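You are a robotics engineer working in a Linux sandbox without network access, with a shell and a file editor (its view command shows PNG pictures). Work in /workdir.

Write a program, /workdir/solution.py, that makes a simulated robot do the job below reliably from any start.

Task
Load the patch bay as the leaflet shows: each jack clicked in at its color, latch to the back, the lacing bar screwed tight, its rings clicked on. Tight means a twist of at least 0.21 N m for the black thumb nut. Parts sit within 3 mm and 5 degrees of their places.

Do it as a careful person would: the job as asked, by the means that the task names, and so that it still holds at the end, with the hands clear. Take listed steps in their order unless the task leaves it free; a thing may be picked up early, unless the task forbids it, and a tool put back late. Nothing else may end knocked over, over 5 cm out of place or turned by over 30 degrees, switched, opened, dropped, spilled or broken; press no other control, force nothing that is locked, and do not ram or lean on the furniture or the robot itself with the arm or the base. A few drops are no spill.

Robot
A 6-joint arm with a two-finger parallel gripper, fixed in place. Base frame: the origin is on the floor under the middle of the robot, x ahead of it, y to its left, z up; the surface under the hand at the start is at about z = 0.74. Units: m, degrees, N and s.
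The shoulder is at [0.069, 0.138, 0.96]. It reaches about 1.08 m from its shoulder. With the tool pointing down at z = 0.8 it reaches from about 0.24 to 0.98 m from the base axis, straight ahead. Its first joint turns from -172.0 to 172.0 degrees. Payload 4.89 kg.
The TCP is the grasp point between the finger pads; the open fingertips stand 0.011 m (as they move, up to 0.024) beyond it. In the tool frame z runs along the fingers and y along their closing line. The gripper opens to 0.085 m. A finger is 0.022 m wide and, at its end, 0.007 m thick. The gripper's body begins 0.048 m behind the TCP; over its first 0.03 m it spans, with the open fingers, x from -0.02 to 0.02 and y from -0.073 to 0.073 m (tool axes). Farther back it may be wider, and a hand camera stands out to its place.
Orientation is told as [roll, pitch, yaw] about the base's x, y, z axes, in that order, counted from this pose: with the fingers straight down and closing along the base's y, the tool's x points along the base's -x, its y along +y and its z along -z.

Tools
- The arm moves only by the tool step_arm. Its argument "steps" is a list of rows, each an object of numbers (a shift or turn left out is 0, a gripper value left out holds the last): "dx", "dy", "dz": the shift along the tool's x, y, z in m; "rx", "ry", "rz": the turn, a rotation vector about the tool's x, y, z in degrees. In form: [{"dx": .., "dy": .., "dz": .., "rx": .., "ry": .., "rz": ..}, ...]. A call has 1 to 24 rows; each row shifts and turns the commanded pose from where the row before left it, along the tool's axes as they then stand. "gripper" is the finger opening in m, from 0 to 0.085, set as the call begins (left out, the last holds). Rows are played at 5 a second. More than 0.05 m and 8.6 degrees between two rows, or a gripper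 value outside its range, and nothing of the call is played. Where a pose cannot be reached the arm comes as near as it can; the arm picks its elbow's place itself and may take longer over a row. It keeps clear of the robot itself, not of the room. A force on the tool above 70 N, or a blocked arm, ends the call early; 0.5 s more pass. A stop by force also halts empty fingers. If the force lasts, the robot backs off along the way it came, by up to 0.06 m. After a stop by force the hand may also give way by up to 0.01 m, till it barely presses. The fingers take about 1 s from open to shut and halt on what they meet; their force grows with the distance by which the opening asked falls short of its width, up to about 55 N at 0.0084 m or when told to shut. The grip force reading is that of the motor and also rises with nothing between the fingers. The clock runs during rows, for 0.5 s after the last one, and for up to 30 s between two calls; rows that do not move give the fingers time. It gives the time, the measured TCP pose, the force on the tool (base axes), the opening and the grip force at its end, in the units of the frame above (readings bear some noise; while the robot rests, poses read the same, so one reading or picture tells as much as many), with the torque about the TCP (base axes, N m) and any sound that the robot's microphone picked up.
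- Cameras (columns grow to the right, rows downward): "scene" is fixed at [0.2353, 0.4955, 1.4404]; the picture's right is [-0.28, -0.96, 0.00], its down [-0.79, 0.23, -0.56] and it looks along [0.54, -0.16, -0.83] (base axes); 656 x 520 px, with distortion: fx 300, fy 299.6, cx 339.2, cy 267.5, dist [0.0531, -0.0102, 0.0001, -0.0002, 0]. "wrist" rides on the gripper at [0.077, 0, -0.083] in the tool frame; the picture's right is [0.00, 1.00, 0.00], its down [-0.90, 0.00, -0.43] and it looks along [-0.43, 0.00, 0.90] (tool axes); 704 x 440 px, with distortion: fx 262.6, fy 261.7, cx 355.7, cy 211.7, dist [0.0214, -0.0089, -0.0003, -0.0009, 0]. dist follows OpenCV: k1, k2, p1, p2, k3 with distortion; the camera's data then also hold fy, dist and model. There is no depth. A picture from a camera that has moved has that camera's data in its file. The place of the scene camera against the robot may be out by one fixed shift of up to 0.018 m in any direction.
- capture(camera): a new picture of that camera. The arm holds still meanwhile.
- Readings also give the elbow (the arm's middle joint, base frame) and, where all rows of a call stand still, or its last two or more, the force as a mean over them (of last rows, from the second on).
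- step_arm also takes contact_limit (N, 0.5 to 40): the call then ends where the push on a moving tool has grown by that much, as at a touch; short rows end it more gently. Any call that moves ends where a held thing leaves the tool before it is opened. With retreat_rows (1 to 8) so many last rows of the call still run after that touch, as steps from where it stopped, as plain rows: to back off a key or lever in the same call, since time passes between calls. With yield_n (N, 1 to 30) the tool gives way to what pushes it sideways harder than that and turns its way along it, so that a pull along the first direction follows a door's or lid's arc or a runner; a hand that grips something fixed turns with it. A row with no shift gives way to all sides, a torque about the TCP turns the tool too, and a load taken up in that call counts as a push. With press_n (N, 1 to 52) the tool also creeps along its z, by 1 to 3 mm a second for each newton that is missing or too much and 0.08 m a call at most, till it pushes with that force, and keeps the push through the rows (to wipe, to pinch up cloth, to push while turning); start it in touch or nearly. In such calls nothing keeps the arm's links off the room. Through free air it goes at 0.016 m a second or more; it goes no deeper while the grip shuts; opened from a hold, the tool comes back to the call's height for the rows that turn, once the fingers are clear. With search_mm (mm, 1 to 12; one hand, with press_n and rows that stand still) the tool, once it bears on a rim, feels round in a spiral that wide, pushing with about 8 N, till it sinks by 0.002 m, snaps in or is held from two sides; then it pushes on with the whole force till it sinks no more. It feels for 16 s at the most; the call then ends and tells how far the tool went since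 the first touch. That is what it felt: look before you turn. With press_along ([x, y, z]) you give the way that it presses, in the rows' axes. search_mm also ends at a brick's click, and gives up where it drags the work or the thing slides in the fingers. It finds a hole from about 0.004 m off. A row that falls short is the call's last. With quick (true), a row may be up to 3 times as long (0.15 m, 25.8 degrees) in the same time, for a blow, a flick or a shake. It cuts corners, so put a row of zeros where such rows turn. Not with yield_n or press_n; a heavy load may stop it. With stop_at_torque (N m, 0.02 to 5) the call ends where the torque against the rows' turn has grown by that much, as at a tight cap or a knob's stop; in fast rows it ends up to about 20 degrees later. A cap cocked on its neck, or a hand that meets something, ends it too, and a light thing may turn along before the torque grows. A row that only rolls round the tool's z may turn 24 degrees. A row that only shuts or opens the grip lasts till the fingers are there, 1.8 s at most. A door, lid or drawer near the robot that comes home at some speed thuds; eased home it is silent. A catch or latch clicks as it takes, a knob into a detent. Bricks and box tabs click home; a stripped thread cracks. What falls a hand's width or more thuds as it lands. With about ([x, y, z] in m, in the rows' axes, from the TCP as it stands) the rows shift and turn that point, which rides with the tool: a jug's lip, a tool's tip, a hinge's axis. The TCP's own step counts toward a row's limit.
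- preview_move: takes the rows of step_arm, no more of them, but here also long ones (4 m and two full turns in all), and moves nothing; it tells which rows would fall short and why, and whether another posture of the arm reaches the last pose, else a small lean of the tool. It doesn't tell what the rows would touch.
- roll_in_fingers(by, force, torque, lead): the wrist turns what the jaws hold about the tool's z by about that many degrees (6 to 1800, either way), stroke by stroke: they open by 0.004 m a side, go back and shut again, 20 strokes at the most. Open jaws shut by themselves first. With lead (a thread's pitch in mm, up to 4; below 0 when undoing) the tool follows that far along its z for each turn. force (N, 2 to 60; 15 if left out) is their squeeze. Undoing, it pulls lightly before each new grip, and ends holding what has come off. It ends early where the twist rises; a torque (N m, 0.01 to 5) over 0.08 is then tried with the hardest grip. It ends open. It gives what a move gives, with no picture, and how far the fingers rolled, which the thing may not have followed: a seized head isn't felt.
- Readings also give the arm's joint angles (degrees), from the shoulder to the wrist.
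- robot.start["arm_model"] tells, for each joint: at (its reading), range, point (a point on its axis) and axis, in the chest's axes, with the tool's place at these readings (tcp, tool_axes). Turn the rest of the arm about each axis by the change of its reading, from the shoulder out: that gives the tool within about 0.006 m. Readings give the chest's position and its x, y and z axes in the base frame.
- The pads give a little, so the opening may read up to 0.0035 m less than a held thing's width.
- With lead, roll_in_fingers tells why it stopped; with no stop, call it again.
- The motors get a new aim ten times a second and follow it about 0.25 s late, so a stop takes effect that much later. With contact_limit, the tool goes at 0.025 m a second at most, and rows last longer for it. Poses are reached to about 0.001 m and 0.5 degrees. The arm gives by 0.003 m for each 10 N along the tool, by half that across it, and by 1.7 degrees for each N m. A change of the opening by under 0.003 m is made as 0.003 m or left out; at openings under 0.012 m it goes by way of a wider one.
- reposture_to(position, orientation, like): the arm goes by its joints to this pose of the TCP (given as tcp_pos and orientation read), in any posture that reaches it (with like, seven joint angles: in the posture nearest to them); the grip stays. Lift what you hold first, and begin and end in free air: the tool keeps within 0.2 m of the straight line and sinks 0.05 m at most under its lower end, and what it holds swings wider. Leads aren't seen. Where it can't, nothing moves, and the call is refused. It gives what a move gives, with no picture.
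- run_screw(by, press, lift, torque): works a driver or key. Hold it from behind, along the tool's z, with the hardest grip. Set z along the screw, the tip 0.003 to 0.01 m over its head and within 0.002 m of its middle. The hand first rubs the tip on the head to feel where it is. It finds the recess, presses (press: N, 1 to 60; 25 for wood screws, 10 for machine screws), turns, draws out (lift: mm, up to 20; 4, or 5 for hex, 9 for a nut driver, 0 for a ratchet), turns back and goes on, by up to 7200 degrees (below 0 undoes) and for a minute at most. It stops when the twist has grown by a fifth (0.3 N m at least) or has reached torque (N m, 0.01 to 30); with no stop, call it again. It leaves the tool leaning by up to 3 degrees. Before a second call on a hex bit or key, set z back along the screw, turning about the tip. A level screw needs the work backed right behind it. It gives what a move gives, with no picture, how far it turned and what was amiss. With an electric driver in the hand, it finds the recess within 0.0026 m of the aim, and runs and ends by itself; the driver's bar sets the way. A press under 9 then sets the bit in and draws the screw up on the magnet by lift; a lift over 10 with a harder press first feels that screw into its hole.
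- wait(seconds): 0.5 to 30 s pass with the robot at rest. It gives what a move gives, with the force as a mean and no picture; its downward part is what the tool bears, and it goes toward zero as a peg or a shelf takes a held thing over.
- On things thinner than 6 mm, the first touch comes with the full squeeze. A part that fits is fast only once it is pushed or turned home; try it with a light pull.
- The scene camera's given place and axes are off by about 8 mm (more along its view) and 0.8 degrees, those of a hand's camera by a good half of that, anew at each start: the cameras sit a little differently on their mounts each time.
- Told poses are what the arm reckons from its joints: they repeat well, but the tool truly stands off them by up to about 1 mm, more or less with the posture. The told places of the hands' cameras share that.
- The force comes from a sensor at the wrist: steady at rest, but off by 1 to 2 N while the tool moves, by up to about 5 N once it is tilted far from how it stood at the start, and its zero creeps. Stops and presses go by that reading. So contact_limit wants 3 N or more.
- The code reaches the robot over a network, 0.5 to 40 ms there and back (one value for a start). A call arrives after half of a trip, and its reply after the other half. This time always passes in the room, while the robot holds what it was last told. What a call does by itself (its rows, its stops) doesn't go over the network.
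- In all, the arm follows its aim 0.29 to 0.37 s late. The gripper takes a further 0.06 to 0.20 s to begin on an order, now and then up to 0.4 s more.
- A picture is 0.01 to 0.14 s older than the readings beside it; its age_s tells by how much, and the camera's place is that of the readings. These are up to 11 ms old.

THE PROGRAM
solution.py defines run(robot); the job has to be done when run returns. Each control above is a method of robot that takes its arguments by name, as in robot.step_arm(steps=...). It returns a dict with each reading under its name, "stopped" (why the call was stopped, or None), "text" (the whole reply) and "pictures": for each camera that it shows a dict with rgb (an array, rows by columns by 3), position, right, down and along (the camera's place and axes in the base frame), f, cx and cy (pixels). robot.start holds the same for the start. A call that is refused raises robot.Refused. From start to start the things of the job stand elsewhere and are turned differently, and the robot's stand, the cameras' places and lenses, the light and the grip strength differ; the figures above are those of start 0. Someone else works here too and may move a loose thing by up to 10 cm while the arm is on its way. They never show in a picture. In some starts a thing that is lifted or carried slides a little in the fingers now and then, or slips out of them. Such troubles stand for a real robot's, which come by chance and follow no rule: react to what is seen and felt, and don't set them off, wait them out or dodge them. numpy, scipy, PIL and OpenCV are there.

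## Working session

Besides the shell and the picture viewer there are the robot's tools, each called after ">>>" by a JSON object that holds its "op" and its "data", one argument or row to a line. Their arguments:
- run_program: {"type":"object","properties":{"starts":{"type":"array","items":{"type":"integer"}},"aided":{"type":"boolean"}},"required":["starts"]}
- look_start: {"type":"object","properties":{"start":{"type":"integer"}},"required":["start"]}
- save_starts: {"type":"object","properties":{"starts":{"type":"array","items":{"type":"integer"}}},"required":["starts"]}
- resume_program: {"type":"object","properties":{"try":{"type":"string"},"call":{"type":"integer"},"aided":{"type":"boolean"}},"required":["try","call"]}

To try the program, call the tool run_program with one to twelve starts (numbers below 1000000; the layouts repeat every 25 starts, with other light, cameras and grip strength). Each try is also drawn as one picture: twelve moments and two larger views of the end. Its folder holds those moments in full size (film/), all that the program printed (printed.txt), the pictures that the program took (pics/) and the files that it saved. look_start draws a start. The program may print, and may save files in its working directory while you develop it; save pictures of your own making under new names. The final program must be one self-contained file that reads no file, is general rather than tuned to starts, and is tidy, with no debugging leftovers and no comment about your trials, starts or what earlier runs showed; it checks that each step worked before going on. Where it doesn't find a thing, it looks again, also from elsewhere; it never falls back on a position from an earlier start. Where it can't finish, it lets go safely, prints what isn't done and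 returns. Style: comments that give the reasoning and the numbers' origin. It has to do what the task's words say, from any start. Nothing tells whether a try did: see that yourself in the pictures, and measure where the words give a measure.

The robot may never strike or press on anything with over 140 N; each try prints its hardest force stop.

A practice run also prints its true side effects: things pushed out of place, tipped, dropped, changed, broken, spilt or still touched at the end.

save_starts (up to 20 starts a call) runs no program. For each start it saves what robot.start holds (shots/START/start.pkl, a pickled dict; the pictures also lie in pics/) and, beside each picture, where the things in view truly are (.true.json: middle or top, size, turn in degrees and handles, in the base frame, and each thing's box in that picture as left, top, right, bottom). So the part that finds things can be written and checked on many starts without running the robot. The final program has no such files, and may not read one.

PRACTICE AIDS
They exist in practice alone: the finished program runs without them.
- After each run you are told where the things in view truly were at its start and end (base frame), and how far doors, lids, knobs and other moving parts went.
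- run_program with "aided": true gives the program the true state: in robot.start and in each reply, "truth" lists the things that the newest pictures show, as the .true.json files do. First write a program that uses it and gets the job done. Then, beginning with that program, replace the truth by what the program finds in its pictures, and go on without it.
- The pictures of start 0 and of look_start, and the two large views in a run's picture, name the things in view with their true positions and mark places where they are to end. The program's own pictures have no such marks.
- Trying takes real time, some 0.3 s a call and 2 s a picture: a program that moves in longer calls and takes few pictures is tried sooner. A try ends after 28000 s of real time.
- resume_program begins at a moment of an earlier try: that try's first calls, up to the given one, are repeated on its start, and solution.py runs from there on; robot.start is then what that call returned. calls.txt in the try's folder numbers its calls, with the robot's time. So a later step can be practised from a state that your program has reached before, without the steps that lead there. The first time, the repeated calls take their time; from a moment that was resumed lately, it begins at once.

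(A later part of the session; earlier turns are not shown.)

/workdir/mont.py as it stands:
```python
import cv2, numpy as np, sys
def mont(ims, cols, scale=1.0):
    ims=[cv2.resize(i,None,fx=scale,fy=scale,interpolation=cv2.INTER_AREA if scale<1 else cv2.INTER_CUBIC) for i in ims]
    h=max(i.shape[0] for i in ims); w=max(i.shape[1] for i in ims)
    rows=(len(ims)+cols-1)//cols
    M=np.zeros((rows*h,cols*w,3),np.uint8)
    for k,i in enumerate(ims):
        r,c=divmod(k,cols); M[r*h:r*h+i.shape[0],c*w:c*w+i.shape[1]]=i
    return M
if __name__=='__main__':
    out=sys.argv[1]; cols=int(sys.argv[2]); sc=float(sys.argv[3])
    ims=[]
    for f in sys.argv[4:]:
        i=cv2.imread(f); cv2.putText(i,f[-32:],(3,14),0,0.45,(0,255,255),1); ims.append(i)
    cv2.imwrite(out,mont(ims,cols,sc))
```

>>> {"op": "run_program", "data": {
  "starts": [47,45,46,49,77,88]
}}

```text
start 47: the program ran to its end; ended at 1471 s after 652 calls; force stops 0; side effects: none; picture: runs/044_start47/film.png
truly, at the start (base frame, m): lacing bar middle [0.854, 0.083, 0.748], turned -48.0 degrees; bar spacer middle [0.693, -0.183, 0.761], turned -80.0 degrees; bar spacer middle [0.747, -0.167, 0.761], turned 46.0 degrees; blue network jack middle [0.851, -0.216, 0.748], turned -124.0 degrees; blue network jack middle [0.531, 0.25, 0.748], turned -169.0 degrees; yellow network jack middle [0.522, -0.024, 0.748], turned 119.0 degrees; blue network jack middle [0.648, -0.05, 0.748], turned -81.0 degrees; cream coax coupler middle [0.963, -0.372, 0.748], turned 99.0 degrees; red network jack middle [0.827, -0.312, 0.757], turned -79.0 degrees; green network jack middle [0.734, -0.09, 0.748], turned -161.0 degrees; blue network jack middle [0.454, 0.034, 0.748], turned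 141.0 degrees; yellow network jack middle [0.552, -0.084, 0.748], turned -154.0 degrees; cream coax coupler middle [0.67, -0.133, 0.748], turned 169.0 degrees; red network jack middle [0.898, -0.405, 0.748], turned 85.0 degrees; green network jack middle [0.865, -0.281, 0.748], turned 36.0 degrees; black thumb nut middle [0.597, -0.017, 0.749], turned -10.0 degrees
truly, at the end (base frame, m): lacing bar middle [0.822, -0.028, 0.822], turned -45.0 degrees; bar spacer middle [0.703, 0.091, 0.793], turned 61.0 degrees; blue network jack middle [0.768, 0.005, 0.788], turned -45.0 degrees; blue network jack middle [0.836, -0.063, 0.788], turned -45.0 degrees; yellow network jack middle [0.853, -0.08, 0.788], turned -45.0 degrees; blue network jack middle [0.717, 0.056, 0.788], turned -45.0 degrees; cream coax coupler middle [0.87, -0.097, 0.79], turned -45.0 degrees; red network jack middle [0.802, -0.029, 0.788], turned -45.0 degrees; green network jack middle [0.819, -0.046, 0.788], turned -45.0 degrees; yellow network jack middle [0.751, 0.022, 0.788], turned -45.0 degrees; cream coax coupler middle [0.785, -0.012, 0.79], turned -45.0 degrees; red network jack middle [0.887, -0.114, 0.788], turned -45.0 degrees; green network jack middle [0.904, -0.131, 0.788], turned -45.0 degrees; black thumb nut middle [0.94, -0.146, 0.835], turned 125.0 degrees; black thumb nut middle [0.703, 0.092, 0.835], turned 69.0 degrees; cable ring middle [0.822, -0.028, 0.84], turned -45.0 degrees
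blue jack in port 1, attempt 1: the part did not click in
Done: all jacks and rings clicked in, and both nuts are tight.

start 45: the program ran to its end; ended at 1392 s after 612 calls; force stops 0; side effects: none; picture: runs/044_start45/film.png
truly, at the start (base frame, m): lacing bar middle [0.388, 0.789, 0.748], turned -45.0 degrees; bar spacer middle [-0.054, 0.813, 0.761], turned 137.0 degrees; bar spacer middle [0.346, 0.566, 0.761], turned -150.0 degrees; blue network jack middle [0.257, 0.509, 0.748], turned 178.0 degrees; blue network jack middle [0.092, 0.767, 0.748], turned -59.0 degrees; yellow network jack middle [0.122, 0.653, 0.748], turned -82.0 degrees; blue network jack middle [0.263, 0.683, 0.748], turned 127.0 degrees; cream coax coupler middle [0.175, 0.708, 0.748], turned 30.0 degrees; red network jack middle [0.44, 0.435, 0.748], turned 105.0 degrees; green network jack middle [0.187, 0.544, 0.748], turned -54.0 degrees; blue network jack middle [0.058, 0.868, 0.748], turned 43.0 degrees; yellow network jack middle [0.172, 0.779, 0.748], turned 141.0 degrees; cream coax coupler middle [0.355, 0.883, 0.748], turned 50.0 degrees; red network jack middle [0.515, 0.357, 0.748], turned 100.0 degrees; green network jack middle [0.345, 0.427, 0.748], turned -115.0 degrees; black thumb nut middle [-0.051, 0.943, 0.749], turned 157.0 degrees
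truly, at the end (base frame, m): lacing bar middle [0.327, 0.751, 0.822], turned -45.0 degrees; blue network jack middle [0.341, 0.715, 0.788], turned -45.0 degrees; yellow network jack middle [0.358, 0.698, 0.788], turned -45.0 degrees; cream coax coupler middle [0.29, 0.766, 0.79], turned -44.0 degrees; red network jack middle [0.307, 0.749, 0.788], turned -45.0 degrees; green network jack middle [0.324, 0.732, 0.788], turned -45.0 degrees; blue network jack middle [0.273, 0.783, 0.788], turned -45.0 degrees; cream coax coupler middle [0.375, 0.681, 0.79], turned -45.0 degrees; red network jack middle [0.392, 0.664, 0.788], turned -45.0 degrees; green network jack middle [0.409, 0.647, 0.788], turned -45.0 degrees; black thumb nut middle [0.445, 0.632, 0.835], turned 16.0 degrees; cable ring middle [0.398, 0.681, 0.84], turned 135.0 degrees; cable ring middle [0.327, 0.751, 0.84], turned 135.0 degrees; leaflet middle [0.503, 1.002, 0.873], turned -46.0 degrees
ring 3 of 3, attempt 1: there is no free way for the hand
Done: all jacks and rings clicked in, and both nuts are tight.

start 46: the program ran to its end; ended at 1329 s after 614 calls; force stops 0; side effects: none; picture: runs/044_start46/film.png
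truly, at the start (base frame, m): lacing bar middle [0.439, 0.748, 0.748], turned -48.0 degrees; bar spacer middle [0.291, 0.905, 0.761], turned -111.0 degrees; bar spacer middle [0.612, 0.592, 0.761], turned 65.0 degrees; blue network jack middle [0.309, 0.511, 0.748], turned 80.0 degrees; blue network jack middle [0.063, 0.68, 0.757], turned -76.0 degrees; yellow network jack middle [0.119, 0.748, 0.748], turned -67.0 degrees; blue network jack middle [0.194, 0.63, 0.748], turned 172.0 degrees; cream coax coupler middle [0.522, 0.331, 0.748], turned -90.0 degrees; red network jack middle [0.425, 0.374, 0.748], turned 49.0 degrees; green network jack middle [0.336, 0.617, 0.748], turned 103.0 degrees; blue network jack middle [0.017, 0.785, 0.748], turned 74.0 degrees; yellow network jack middle [0.11, 0.905, 0.748], turned -48.0 degrees; cream coax coupler middle [0.14, 0.655, 0.748], turned 84.0 degrees; red network jack middle [0.405, 0.413, 0.748], turned -129.0 degrees; green network jack middle [0.386, 0.48, 0.748], turned 61.0 degrees; black thumb nut middle [-0.01, 0.838, 0.749], turned -6.0 degrees
truly, at the end (base frame, m): lacing bar middle [0.362, 0.716, 0.822], turned -45.0 degrees; bar spacer middle [0.481, 0.597, 0.793], turned -94.0 degrees; blue network jack middle [0.377, 0.679, 0.788], turned -45.0 degrees; blue network jack middle [0.275, 0.781, 0.788], turned -45.0 degrees; yellow network jack middle [0.292, 0.764, 0.788], turned -45.0 degrees; blue network jack middle [0.258, 0.798, 0.788], turned -45.0 degrees; cream coax coupler middle [0.411, 0.645, 0.79], turned -44.0 degrees; red network jack middle [0.428, 0.628, 0.788], turned -45.0 degrees; green network jack middle [0.36, 0.696, 0.788], turned -45.0 degrees; blue network jack middle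 [0.309, 0.747, 0.788], turned -45.0 degrees; yellow network jack middle [0.394, 0.662, 0.788], turned -44.0 degrees; cream coax coupler middle [0.326, 0.73, 0.79], turned -45.0 degrees; red network jack middle [0.343, 0.713, 0.788], turned -45.0 degrees; green network jack middle [0.445, 0.611, 0.788], turned -45.0 degrees; black thumb nut middle [0.481, 0.597, 0.835], turned 120.0 degrees; black thumb nut middle [0.243, 0.834, 0.835], turned 79.0 degrees
yellow jack in port 9, attempt 1: the move ended early (stopped in row 17: the held thing left the tool; the commanded pose is now the measured one)
green jack in port 7, attempt 1: the move ended early (stopped in row 10: the held thing left the tool; the commanded pose is now the measured one)
Done: all jacks and rings clicked in, and both nuts are tight.

start 49: the program ran to its end; ended at 1427 s after 643 calls; force stops 0; side effects: none; picture: runs/044_start49/film.png
truly, at the start (base frame, m): lacing bar middle [0.451, 0.769, 0.748], turned -47.0 degrees; bar spacer middle [0.188, 0.69, 0.761], turned 143.0 degrees; bar spacer middle [0.757, 0.445, 0.761], turned 38.0 degrees; blue network jack middle [0.207, 0.593, 0.748], turned 54.0 degrees; blue network jack middle [0.05, 0.714, 0.748], turned 124.0 degrees; yellow network jack middle [0.177, 0.741, 0.748], turned 132.0 degrees; blue network jack middle [0.312, 0.607, 0.748], turned 76.0 degrees; cream coax coupler middle [0.562, 0.358, 0.748], turned -40.0 degrees; red network jack middle [0.393, 0.394, 0.748], turned -168.0 degrees; green network jack middle [0.322, 0.525, 0.748], turned -131.0 degrees; blue network jack middle [0.008, 0.805, 0.748], turned 54.0 degrees; yellow network jack middle [0.259, 0.66, 0.748], turned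 91.0 degrees; cream coax coupler middle [0.121, 0.897, 0.748], turned -19.0 degrees; red network jack middle [0.44, 0.294, 0.748], turned -61.0 degrees; green network jack middle [0.416, 0.474, 0.748], turned -8.0 degrees; black thumb nut middle [0.174, 0.822, 0.749], turned -176.0 degrees
truly, at the end (base frame, m): lacing bar middle [0.397, 0.681, 0.822], turned -45.0 degrees; blue network jack middle [0.31, 0.746, 0.788], turned -45.0 degrees; blue network jack middle [0.344, 0.712, 0.788], turned -45.0 degrees; yellow network jack middle [0.429, 0.627, 0.788], turned -45.0 degrees; blue network jack middle [0.293, 0.763, 0.788], turned -45.0 degrees; cream coax coupler middle [0.361, 0.695, 0.79], turned -45.0 degrees; red network jack middle [0.378, 0.678, 0.788], turned -45.0 degrees; green network jack middle [0.48, 0.576, 0.788], turned -45.0 degrees; blue network jack middle [0.412, 0.644, 0.788], turned -45.0 degrees; yellow network jack middle [0.327, 0.729, 0.788], turned -45.0 degrees; cream coax coupler middle [0.446, 0.61, 0.79], turned -45.0 degrees; red network jack middle [0.463, 0.593, 0.788], turned -45.0 degrees; green network jack middle [0.395, 0.661, 0.788], turned -45.0 degrees; black thumb nut middle [0.516, 0.562, 0.835], turned -47.0 degrees; black thumb nut middle [0.278, 0.799, 0.835], turned -44.0 degrees; cable ring middle [0.397, 0.681, 0.84], turned 135.0 degrees
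ring 1 of 3, attempt 1: the move ended early (stopped in row 3: the held thing left the tool; the commanded pose is now the measured one)
ring 2 of 3, attempt 1: the move ended early (stopped in row 11: the held thing left the tool; the commanded pose is now the measured one)
Done: all jacks and rings clicked in, and both nuts are tight.

start 77: the program ran to its end; ended at 1363 s after 608 calls; force stops 0; side effects: none; picture: runs/044_start77/film.png
truly, at the start (base frame, m): lacing bar middle [0.309, 0.764, 0.748], turned 139.0 degrees; bar spacer middle [0.137, 0.972, 0.761], turned -158.0 degrees; bar spacer middle [0.388, 0.449, 0.761], turned -171.0 degrees; blue network jack middle [0.126, 0.488, 0.748], turned -138.0 degrees; blue network jack middle [-0.005, 0.77, 0.748], turned 166.0 degrees; yellow network jack middle [-0.065, 0.694, 0.748], turned -120.0 degrees; blue network jack middle [0.155, 0.586, 0.748], turned 57.0 degrees; cream coax coupler middle [0.302, 0.338, 0.748], turned 89.0 degrees; red network jack middle [0.333, 0.404, 0.757], turned -46.0 degrees; green network jack middle [0.227, 0.466, 0.748], turned -50.0 degrees; blue network jack middle [-0.087, 0.745, 0.757], turned -57.0 degrees; yellow network jack middle [0.108, 0.627, 0.748], turned 14.0 degrees; cream coax coupler middle [0.095, 0.522, 0.748], turned -151.0 degrees; red network jack middle [0.376, 0.395, 0.748], turned -141.0 degrees; green network jack middle [0.174, 0.434, 0.748], turned 114.0 degrees; black thumb nut middle [-0.068, 0.802, 0.749], turned -58.0 degrees
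truly, at the end (base frame, m): lacing bar middle [0.256, 0.681, 0.822], turned 135.0 degrees; blue network jack middle [0.27, 0.644, 0.788], turned -45.0 degrees; blue network jack middle [0.169, 0.746, 0.788], turned -45.0 degrees; yellow network jack middle [0.287, 0.627, 0.788], turned -45.0 degrees; blue network jack middle [0.152, 0.763, 0.788], turned -45.0 degrees; cream coax coupler middle [0.304, 0.61, 0.79], turned -45.0 degrees; red network jack middle [0.237, 0.678, 0.788], turned -45.0 degrees; green network jack middle [0.254, 0.661, 0.788], turned -45.0 degrees; blue network jack middle [0.203, 0.712, 0.788], turned -45.0 degrees; yellow network jack middle [0.186, 0.729, 0.788], turned -44.0 degrees; cream coax coupler middle [0.22, 0.695, 0.79], turned -45.0 degrees; red network jack middle [0.321, 0.593, 0.788], turned -45.0 degrees; green network jack middle [0.338, 0.576, 0.788], turned -45.0 degrees; black thumb nut middle [0.375, 0.562, 0.835], turned 55.0 degrees; black thumb nut middle [0.137, 0.799, 0.835], turned 98.0 degrees; cable ring middle [0.326, 0.61, 0.84], turned 135.0 degrees
ring 2 of 3, attempt 1: the grip is 0.0 mm wide, not 44.0
Done: all jacks and rings clicked in, and both nuts are tight.

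start 88: the program ran to its end; ended at 1513 s after 669 calls; force stops 0; side effects: none; picture: runs/044_start88/film.png
truly, at the start (base frame, m): lacing bar middle [0.407, 0.723, 0.748], turned -39.0 degrees; bar spacer middle [0.229, 0.916, 0.761], turned 109.0 degrees; bar spacer middle [0.629, 0.435, 0.761], turned 19.0 degrees; blue network jack middle [0.226, 0.474, 0.748], turned -47.0 degrees; blue network jack middle [0.11, 0.586, 0.748], turned -159.0 degrees; yellow network jack middle [0.125, 0.67, 0.748], turned 137.0 degrees; blue network jack middle [0.293, 0.541, 0.748], turned 93.0 degrees; cream coax coupler middle [0.567, 0.424, 0.748], turned 49.0 degrees; red network jack middle [0.441, 0.385, 0.748], turned 14.0 degrees; green network jack middle [0.344, 0.496, 0.748], turned 124.0 degrees; blue network jack middle [0.026, 0.77, 0.748], turned -170.0 degrees; yellow network jack middle [0.113, 0.741, 0.748], turned 29.0 degrees; cream coax coupler middle [0.008, 0.662, 0.748], turned 28.0 degrees; red network jack middle [0.528, 0.303, 0.748], turned 8.0 degrees; green network jack middle [0.406, 0.42, 0.748], turned -126.0 degrees; black thumb nut middle [0.193, 0.643, 0.749], turned 66.0 degrees
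truly, at the end (base frame, m): lacing bar middle [0.362, 0.645, 0.822], turned -45.0 degrees; bar spacer middle [0.481, 0.526, 0.793], turned 97.0 degrees; bar spacer middle [0.243, 0.764, 0.793], turned 37.0 degrees; blue network jack middle [0.309, 0.676, 0.788], turned -45.0 degrees; blue network jack middle [0.275, 0.71, 0.788], turned -44.0 degrees; yellow network jack middle [0.292, 0.693, 0.788], turned -45.0 degrees; blue network jack middle [0.258, 0.727, 0.788], turned -45.0 degrees; cream coax coupler middle [0.326, 0.66, 0.79], turned -45.0 degrees; red network jack middle [0.343, 0.643, 0.788], turned -45.0 degrees; green network jack middle [0.36, 0.626, 0.788], turned -45.0 degrees; blue network jack middle [0.377, 0.609, 0.788], turned -45.0 degrees; yellow network jack middle [0.394, 0.592, 0.788], turned -45.0 degrees; cream coax coupler middle [0.411, 0.575, 0.79], turned -45.0 degrees; red network jack middle [0.428, 0.558, 0.788], turned -45.0 degrees; green network jack middle [0.445, 0.541, 0.788], turned -45.0 degrees; black thumb nut middle [0.243, 0.764, 0.835], turned -19.0 degrees
yellow jack in port 9, attempt 1: the move ended early (stopped in row 3: the held thing left the tool; the commanded pose is now the measured one)
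yellow jack in port 9, attempt 2: the move ended early (stopped in row 5: the held thing left the tool; the commanded pose is now the measured one)
green jack in port 12, attempt 1: the grip is 0.0 mm wide, not 32.5
ring 1 of 3, attempt 1: the move ended early (stopped in row 15: the held thing left the tool; the commanded pose is now the measured one)
Done: all jacks and rings clicked in, and both nuts are tight.
```

```bash
cd /workdir && cmp solution.py final_solution.py && echo same && cat ends.py && python ends.py 044 && ls runs | grep 044
```

```text
same
# ends.py run : the last film frame and the end wrist view of each start
import sys,glob,cv2,numpy as np
from mont import mont
ims=[]
for r in sorted(glob.glob('runs/'+sys.argv[1]+'*')):
    f=cv2.imread(r+'/film.png')[600:1000,640:1280]
    i=cv2.resize(f[0:400,200:440],None,fx=1.05,fy=1.05,interpolation=cv2.INTER_CUBIC); cv2.putText(i,r.split('start')[1],(3,16),0,0.6,(0,0,255),2)
    s=cv2.imread(sorted(glob.glob(r+'/film/*.png'))[-1]); h=cv2.cvtColor(s,cv2.COLOR_BGR2HSV)
    m=cv2.blur(np.float32((h[...,0]<13)&(h[...,0]>4)&(h[...,1]>185)&(h[...,2]>110)),(41,41)); x,y=cv2.minMaxLoc(m)[3]
    c=cv2.getRectSubPix(s,(100,100),(x,y)); c=cv2.resize(c,(252,252),interpolation=cv2.INTER_CUBIC)
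    ims.append(np.vstack([i,c]))
cv2.imwrite('v/a.png',mont(ims,7,1))
044_start45
044_start46
044_start47
044_start49
044_start77
044_start88
```

View /workdir/v/a.png

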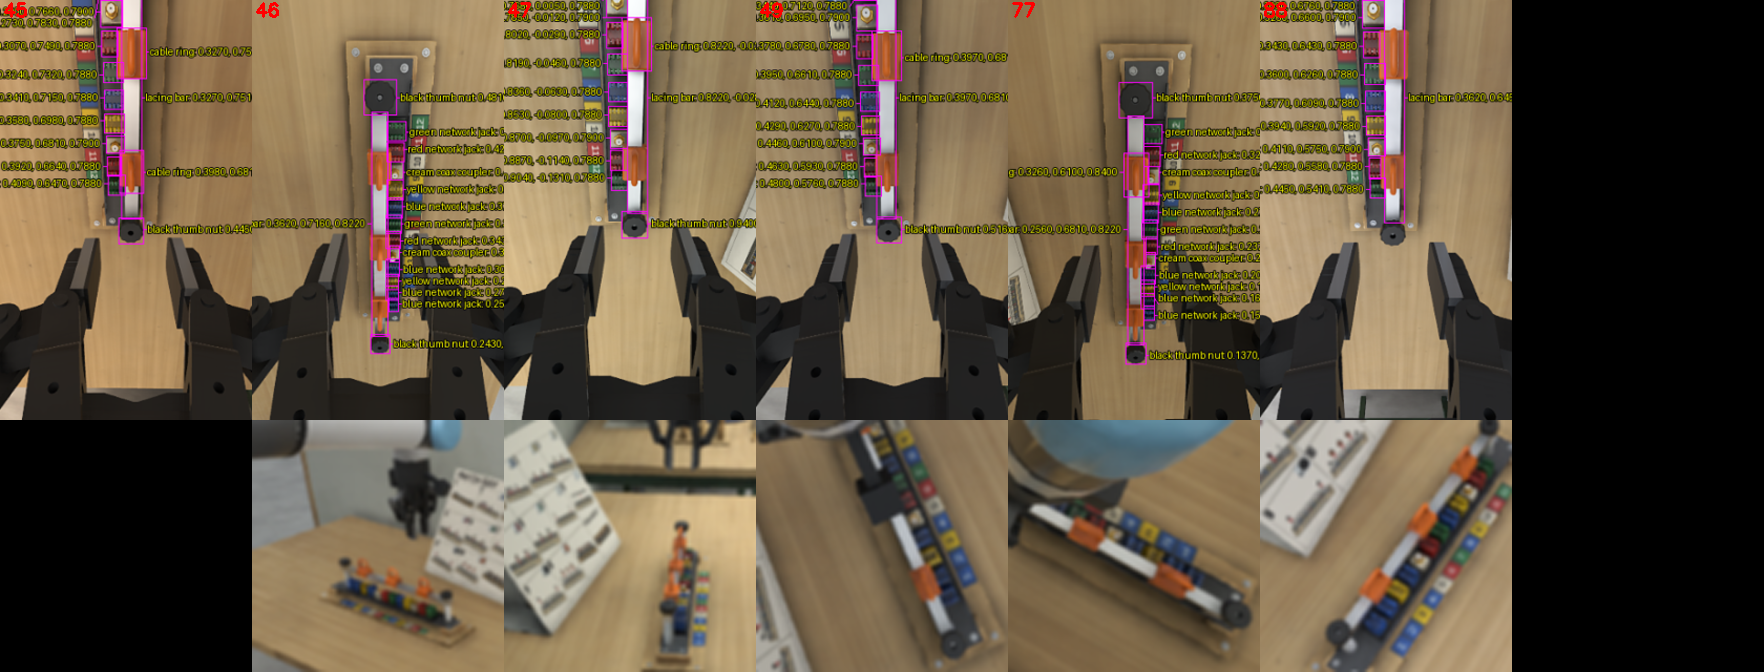

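View /workdir/runs/044_start45/film.png

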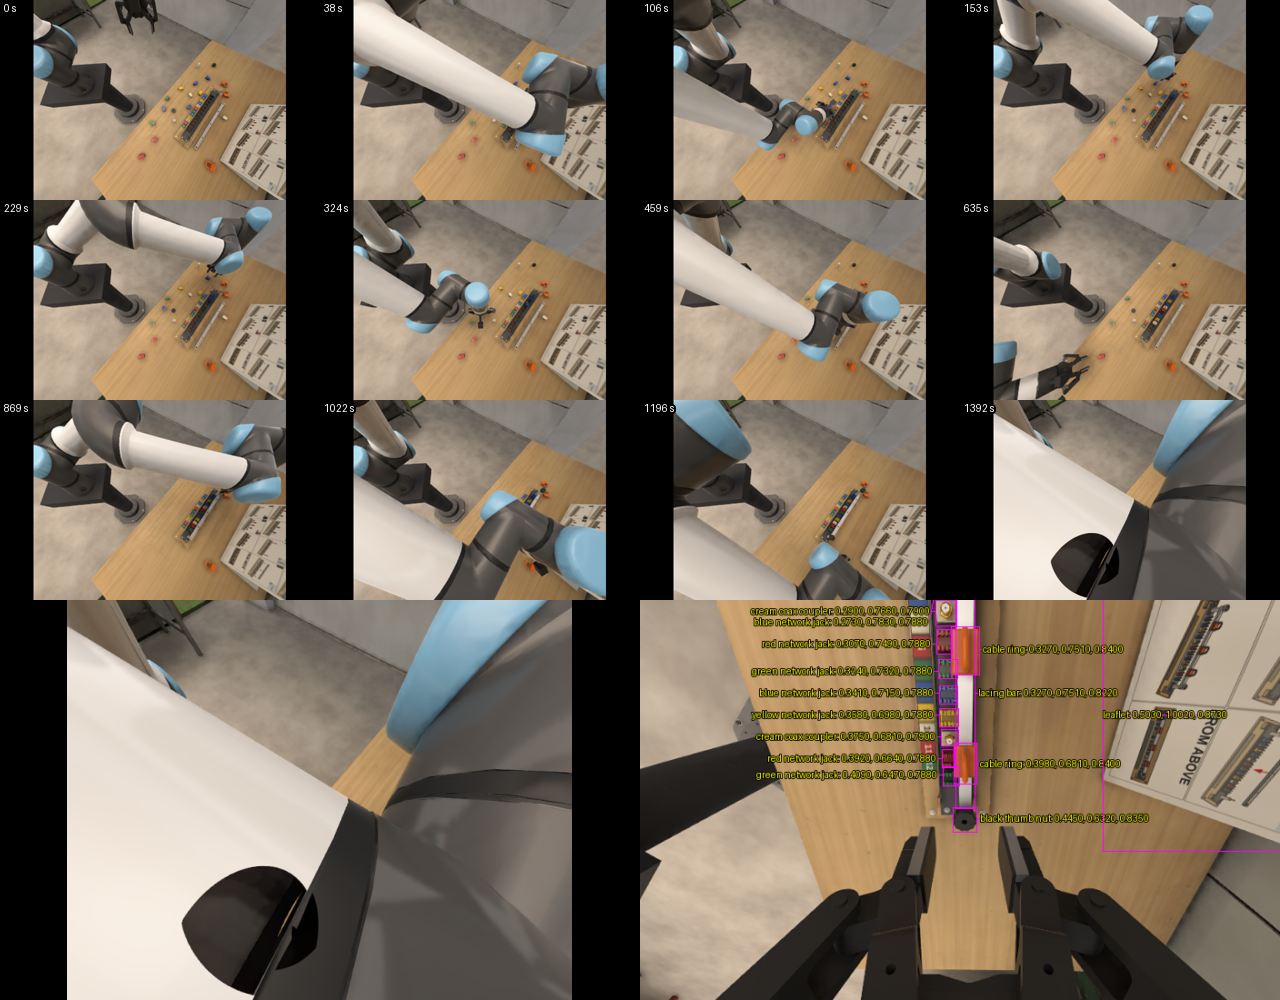

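View /workdir/runs/044_start49/film.png

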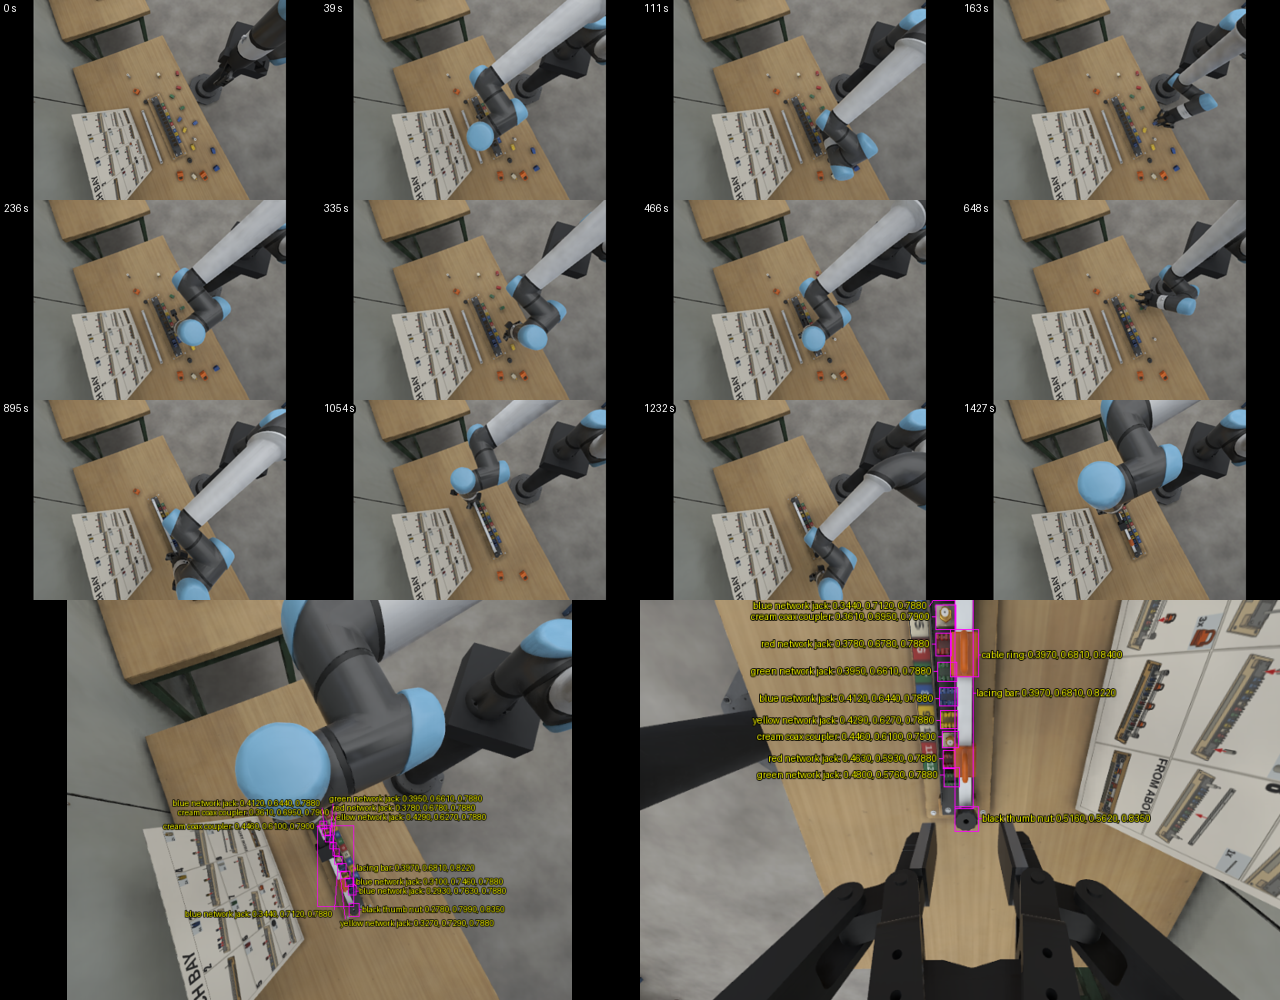

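```bash
cd /workdir && for s in 044_start45 044_start49 043_start22 043_start24; do echo $s; ls runs/$s; ls runs/$s/pics | tail -6; ls runs/$s/film | tail -3; done
```

```text
044_start45
calls.txt
film
film.png
pics
printed.txt
solution.py
637_wrist.json
637_wrist.png
645_wrist.json
645_wrist.png
655_wrist.json
655_wrist.png
09_1022s.png
10_1196s.png
11_1392s.png
044_start49
calls.txt
film
film.png
pics
printed.txt
solution.py
667_wrist.json
667_wrist.png
677_wrist.json
677_wrist.png
687_wrist.json
687_wrist.png
09_1054s.png
10_1232s.png
11_1427s.png
043_start22
calls.txt
film
film.png
pics
printed.txt
solution.py
656_wrist.json
656_wrist.png
671_wrist.json
671_wrist.png
681_wrist.json
681_wrist.png
09_998s.png
10_1182s.png
11_1368s.png
043_start24
calls.txt
film
film.png
pics
printed.txt
solution.py
729_wrist.json
729_wrist.png
739_wrist.json
739_wrist.png
741_wrist.json
741_wrist.png
09_1071s.png
10_1320s.png
11_1472s.png
```

```bash
cd /workdir && cat > t36.py <<'E'
import glob,cv2,numpy as np
rows=[]
for s in ['044_start45','044_start49','043_start22','043_start24']:
    fs=sorted(glob.glob('runs/'+s+'/pics/*_wrist.png'))[-4:]
    ims=[]
    for f in fs:
        i=cv2.imread(f); i=cv2.resize(i,(480,300),interpolation=cv2.INTER_AREA)
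        cv2.putText(i,s[-2:]+' '+f.split('/')[-1][:3],(3,18),0,0.6,(0,0,255),2); ims.append(i)
    rows.append(np.hstack(ims))
cv2.imwrite('v/b.png',np.vstack(rows))
E
python t36.py; tail -25 runs/044_start45/calls.txt | cut -c1-200; grep -n "def run\b\|def run(" -A75 solution.py | tail -110
```

```text
588 1338.1 s step_arm
589 1338.1 s capture
590 1339.7 s step_arm
591 1342.4 s step_arm
592 1343.9 s step_arm
593 1349.0 s step_arm
594 1351.2 s step_arm
595 1352.5 s step_arm
596 1353.8 s step_arm
597 1354.9 s step_arm
598 1359.4 s step_arm
599 1359.4 s capture
600 1361.0 s step_arm
601 1363.7 s step_arm
602 1365.1 s step_arm
603 1366.4 s step_arm
604 1371.5 s step_arm
605 1373.7 s step_arm
606 1381.0 s step_arm
607 1382.6 s step_arm
608 1384.3 s step_arm
609 1386.4 s step_arm
610 1387.7 s step_arm
611 1388.8 s step_arm
612 1392.0 s step_arm
1926:def run(robot):
1927-    job, left = Job(robot), ["finding the panel", "all of the leaflet's steps"]
1928-    try:
1929-        job.persist(left[0], job.get_bearings)
1930-        steps = list(job.steps())
1931-        left = [step[0] for step in steps]
1932-        for step in steps:
1933-            job.install(*step)
1934-            left.pop(0)
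1935-        print("Done: all jacks and rings clicked in, and both nuts are tight.")
1936-    except Missing as reason:
1937-        print(f"Stopped at {left[0]}: {reason}. Not done: {', '.join(left)}.")
1938-    try:
1939-        job.withdraw()
1940-    except (Trouble, Missing, robot.Refused, *FIT_ERRORS) as reason:
1941-        print(f"The hand could not be drawn clear: {reason}.")
```

View /workdir/v/b.png

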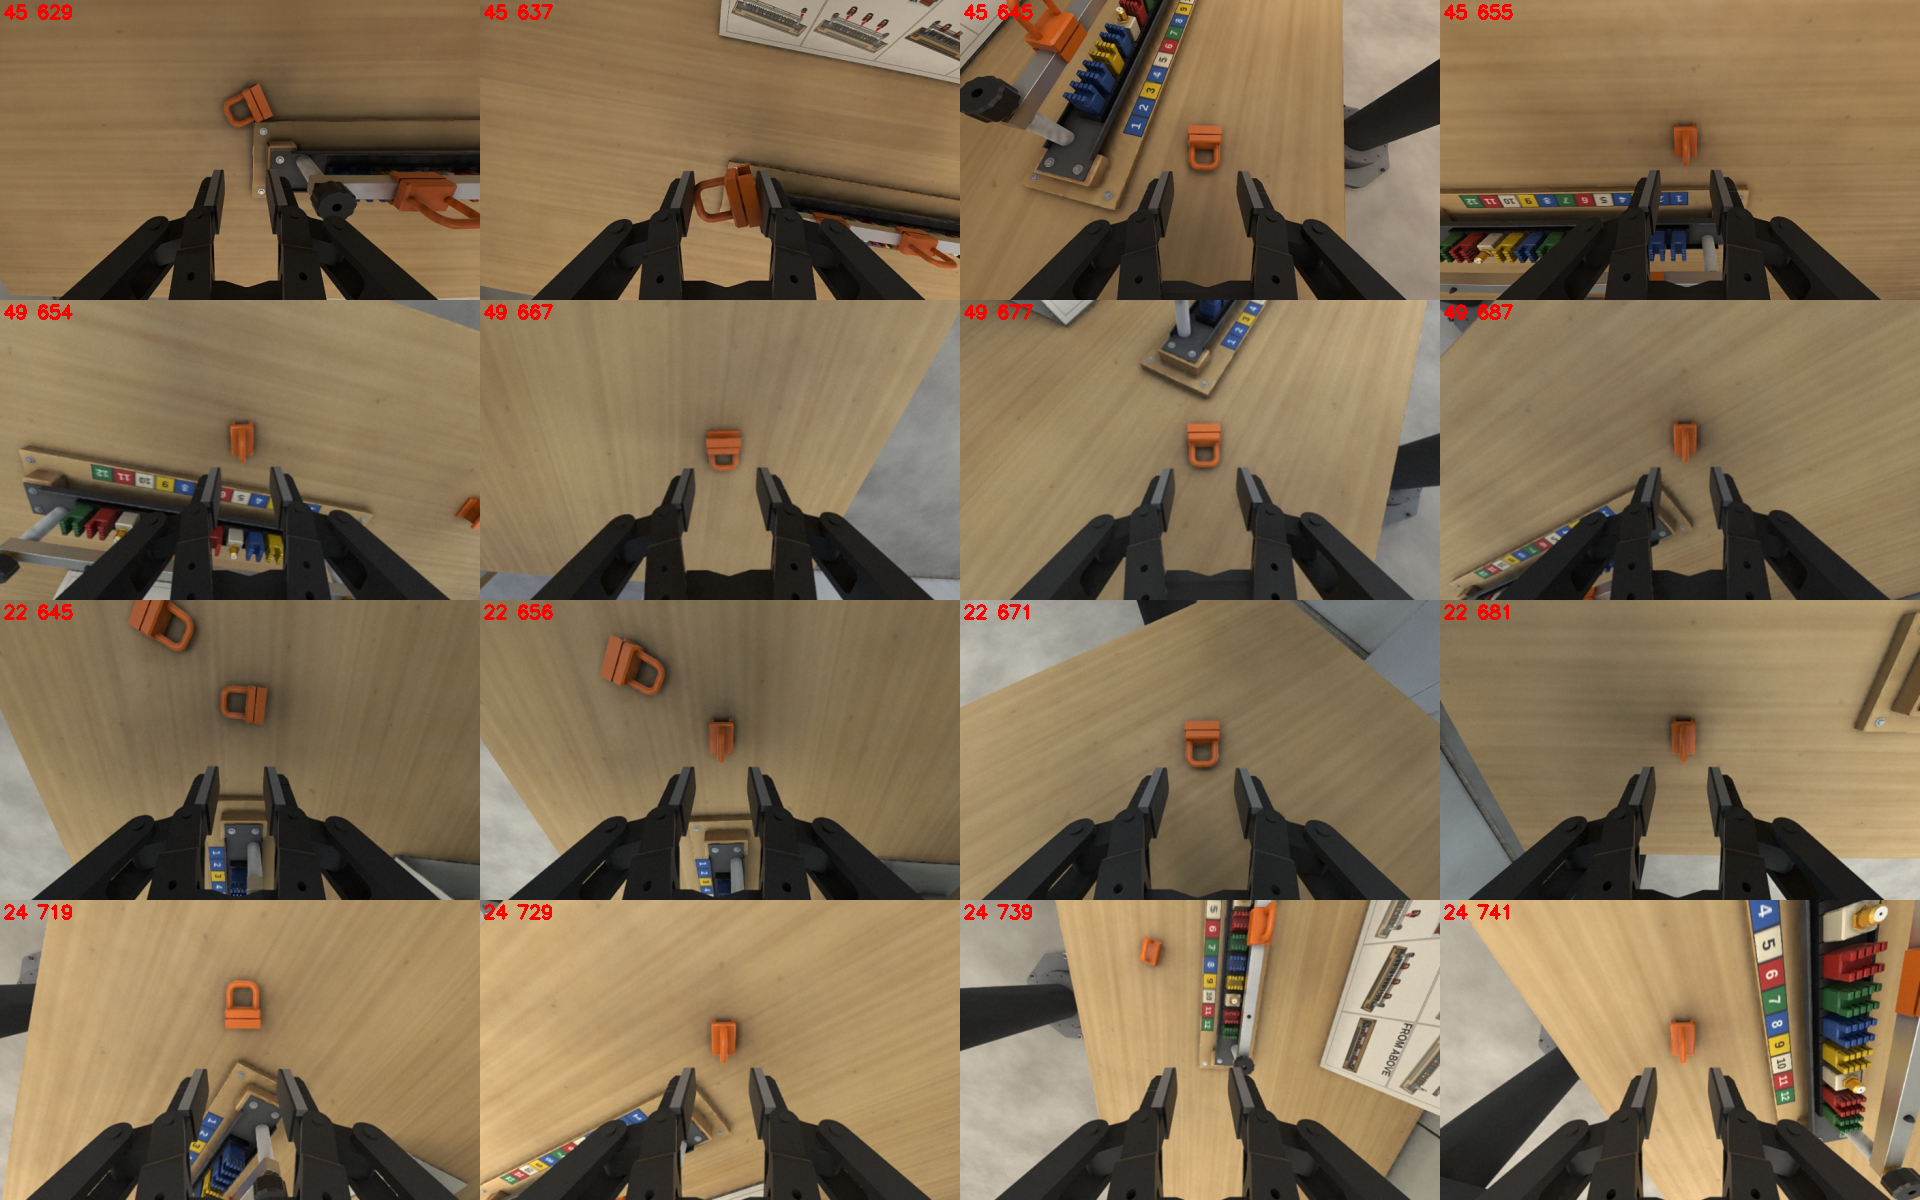

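```bash
cd /workdir && for d in runs/043_* runs/044_*; do cmp -s $d/solution.py solution.py && e=same || e=DIFF; echo "$d $e slips=$(grep -c 'left the tool' $d/printed.txt) empty=$(grep -c 'grip is 0' $d/printed.txt) click=$(grep -c 'did not click' $d/printed.txt) lines=$(grep -c attempt $d/printed.txt) done=$(grep -c '^Done' $d/printed.txt)"; done; cat runs/043_*/printed.txt runs/044_*/printed.txt | grep attempt | grep -v "left the tool" ; echo ---; grep -nE "open\(|imread|imwrite|pickle|np\.load|np\.save|json|truth|TODO|debug|start ?[0-9]+|trial|earlier run" solution.py; echo ---; grep -nE "^(import|from) " solution.py; grep -n "print(" solution.py; grep -n "0\.32\|0\.21" solution.py; python -m py_compile solution.py && echo compiles
```

```text
runs/043_start20 same slips=1 empty=0 click=0 lines=1 done=1
runs/043_start21 same slips=0 empty=0 click=1 lines=1 done=1
runs/043_start22 same slips=0 empty=0 click=1 lines=1 done=1
runs/043_start23 same slips=0 empty=0 click=0 lines=0 done=1
runs/043_start24 same slips=3 empty=1 click=0 lines=4 done=1
runs/043_start67 same slips=3 empty=1 click=0 lines=4 done=1
runs/043_start69 same slips=0 empty=0 click=0 lines=0 done=1
runs/044_start45 same slips=0 empty=0 click=0 lines=1 done=1
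runs/044_start46 same slips=2 empty=0 click=0 lines=2 done=1
runs/044_start47 same slips=0 empty=0 click=1 lines=1 done=1
runs/044_start49 same slips=2 empty=0 click=0 lines=2 done=1
runs/044_start77 same slips=0 empty=1 click=0 lines=1 done=1
runs/044_start88 same slips=3 empty=1 click=0 lines=4 done=1
green jack in port 12, attempt 1: the part did not click in
blue jack in port 2, attempt 1: the part did not click in
cream jack in port 5, attempt 1: the grip is 0.0 mm wide, not 22.7
blue jack in port 1, attempt 2: the grip is 0.0 mm wide, not 22.7
ring 3 of 3, attempt 1: there is no free way for the hand
blue jack in port 1, attempt 1: the part did not click in
ring 2 of 3, attempt 1: the grip is 0.0 mm wide, not 44.0
green jack in port 12, attempt 1: the grip is 0.0 mm wide, not 32.5
---
889:            trial = nudged(start, units)
890:            return np.concatenate([outline.misses(trial) for outline in (self, *others)])
1565:                self.open(opening)
1635:    def open(self, opening):
1646:        self.open(grasp.opening)
1665:        self.open(grasp.opening)
1690:            self.open(0)
1881:        self.open(max(arm.width, 35))
1921:            self.open(max(arm.width, 35))
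---
17:import itertools
18:import math
19:from dataclasses import dataclass
20:from functools import lru_cache
22:import cv2
23:import numpy as np
24:from scipy.optimize import least_squares
25:from scipy.spatial.transform import Rotation
1892:                print(f"{title}, attempt {attempt + 1}: {trouble}")
1935:        print("Done: all jacks and rings clicked in, and both nuts are tight.")
1937:        print(f"Stopped at {left[0]}: {reason}. Not done: {', '.join(left)}.")
1941:        print(f"The hand could not be drawn clear: {reason}.")
465:HUES = {"red": (15, 27, 0.32), "orange": (-47, 29, 0.32), "yellow": (-94, 17, 0.30),
1859:        """Twists the nut to 0.32 N m, which is 0.21 and the 0.1 by which a reading may be off."""
1863:        arm.reply = self.robot.roll_in_fingers(by=90, force=30, torque=0.32, lead=LEAD)
compiles
```

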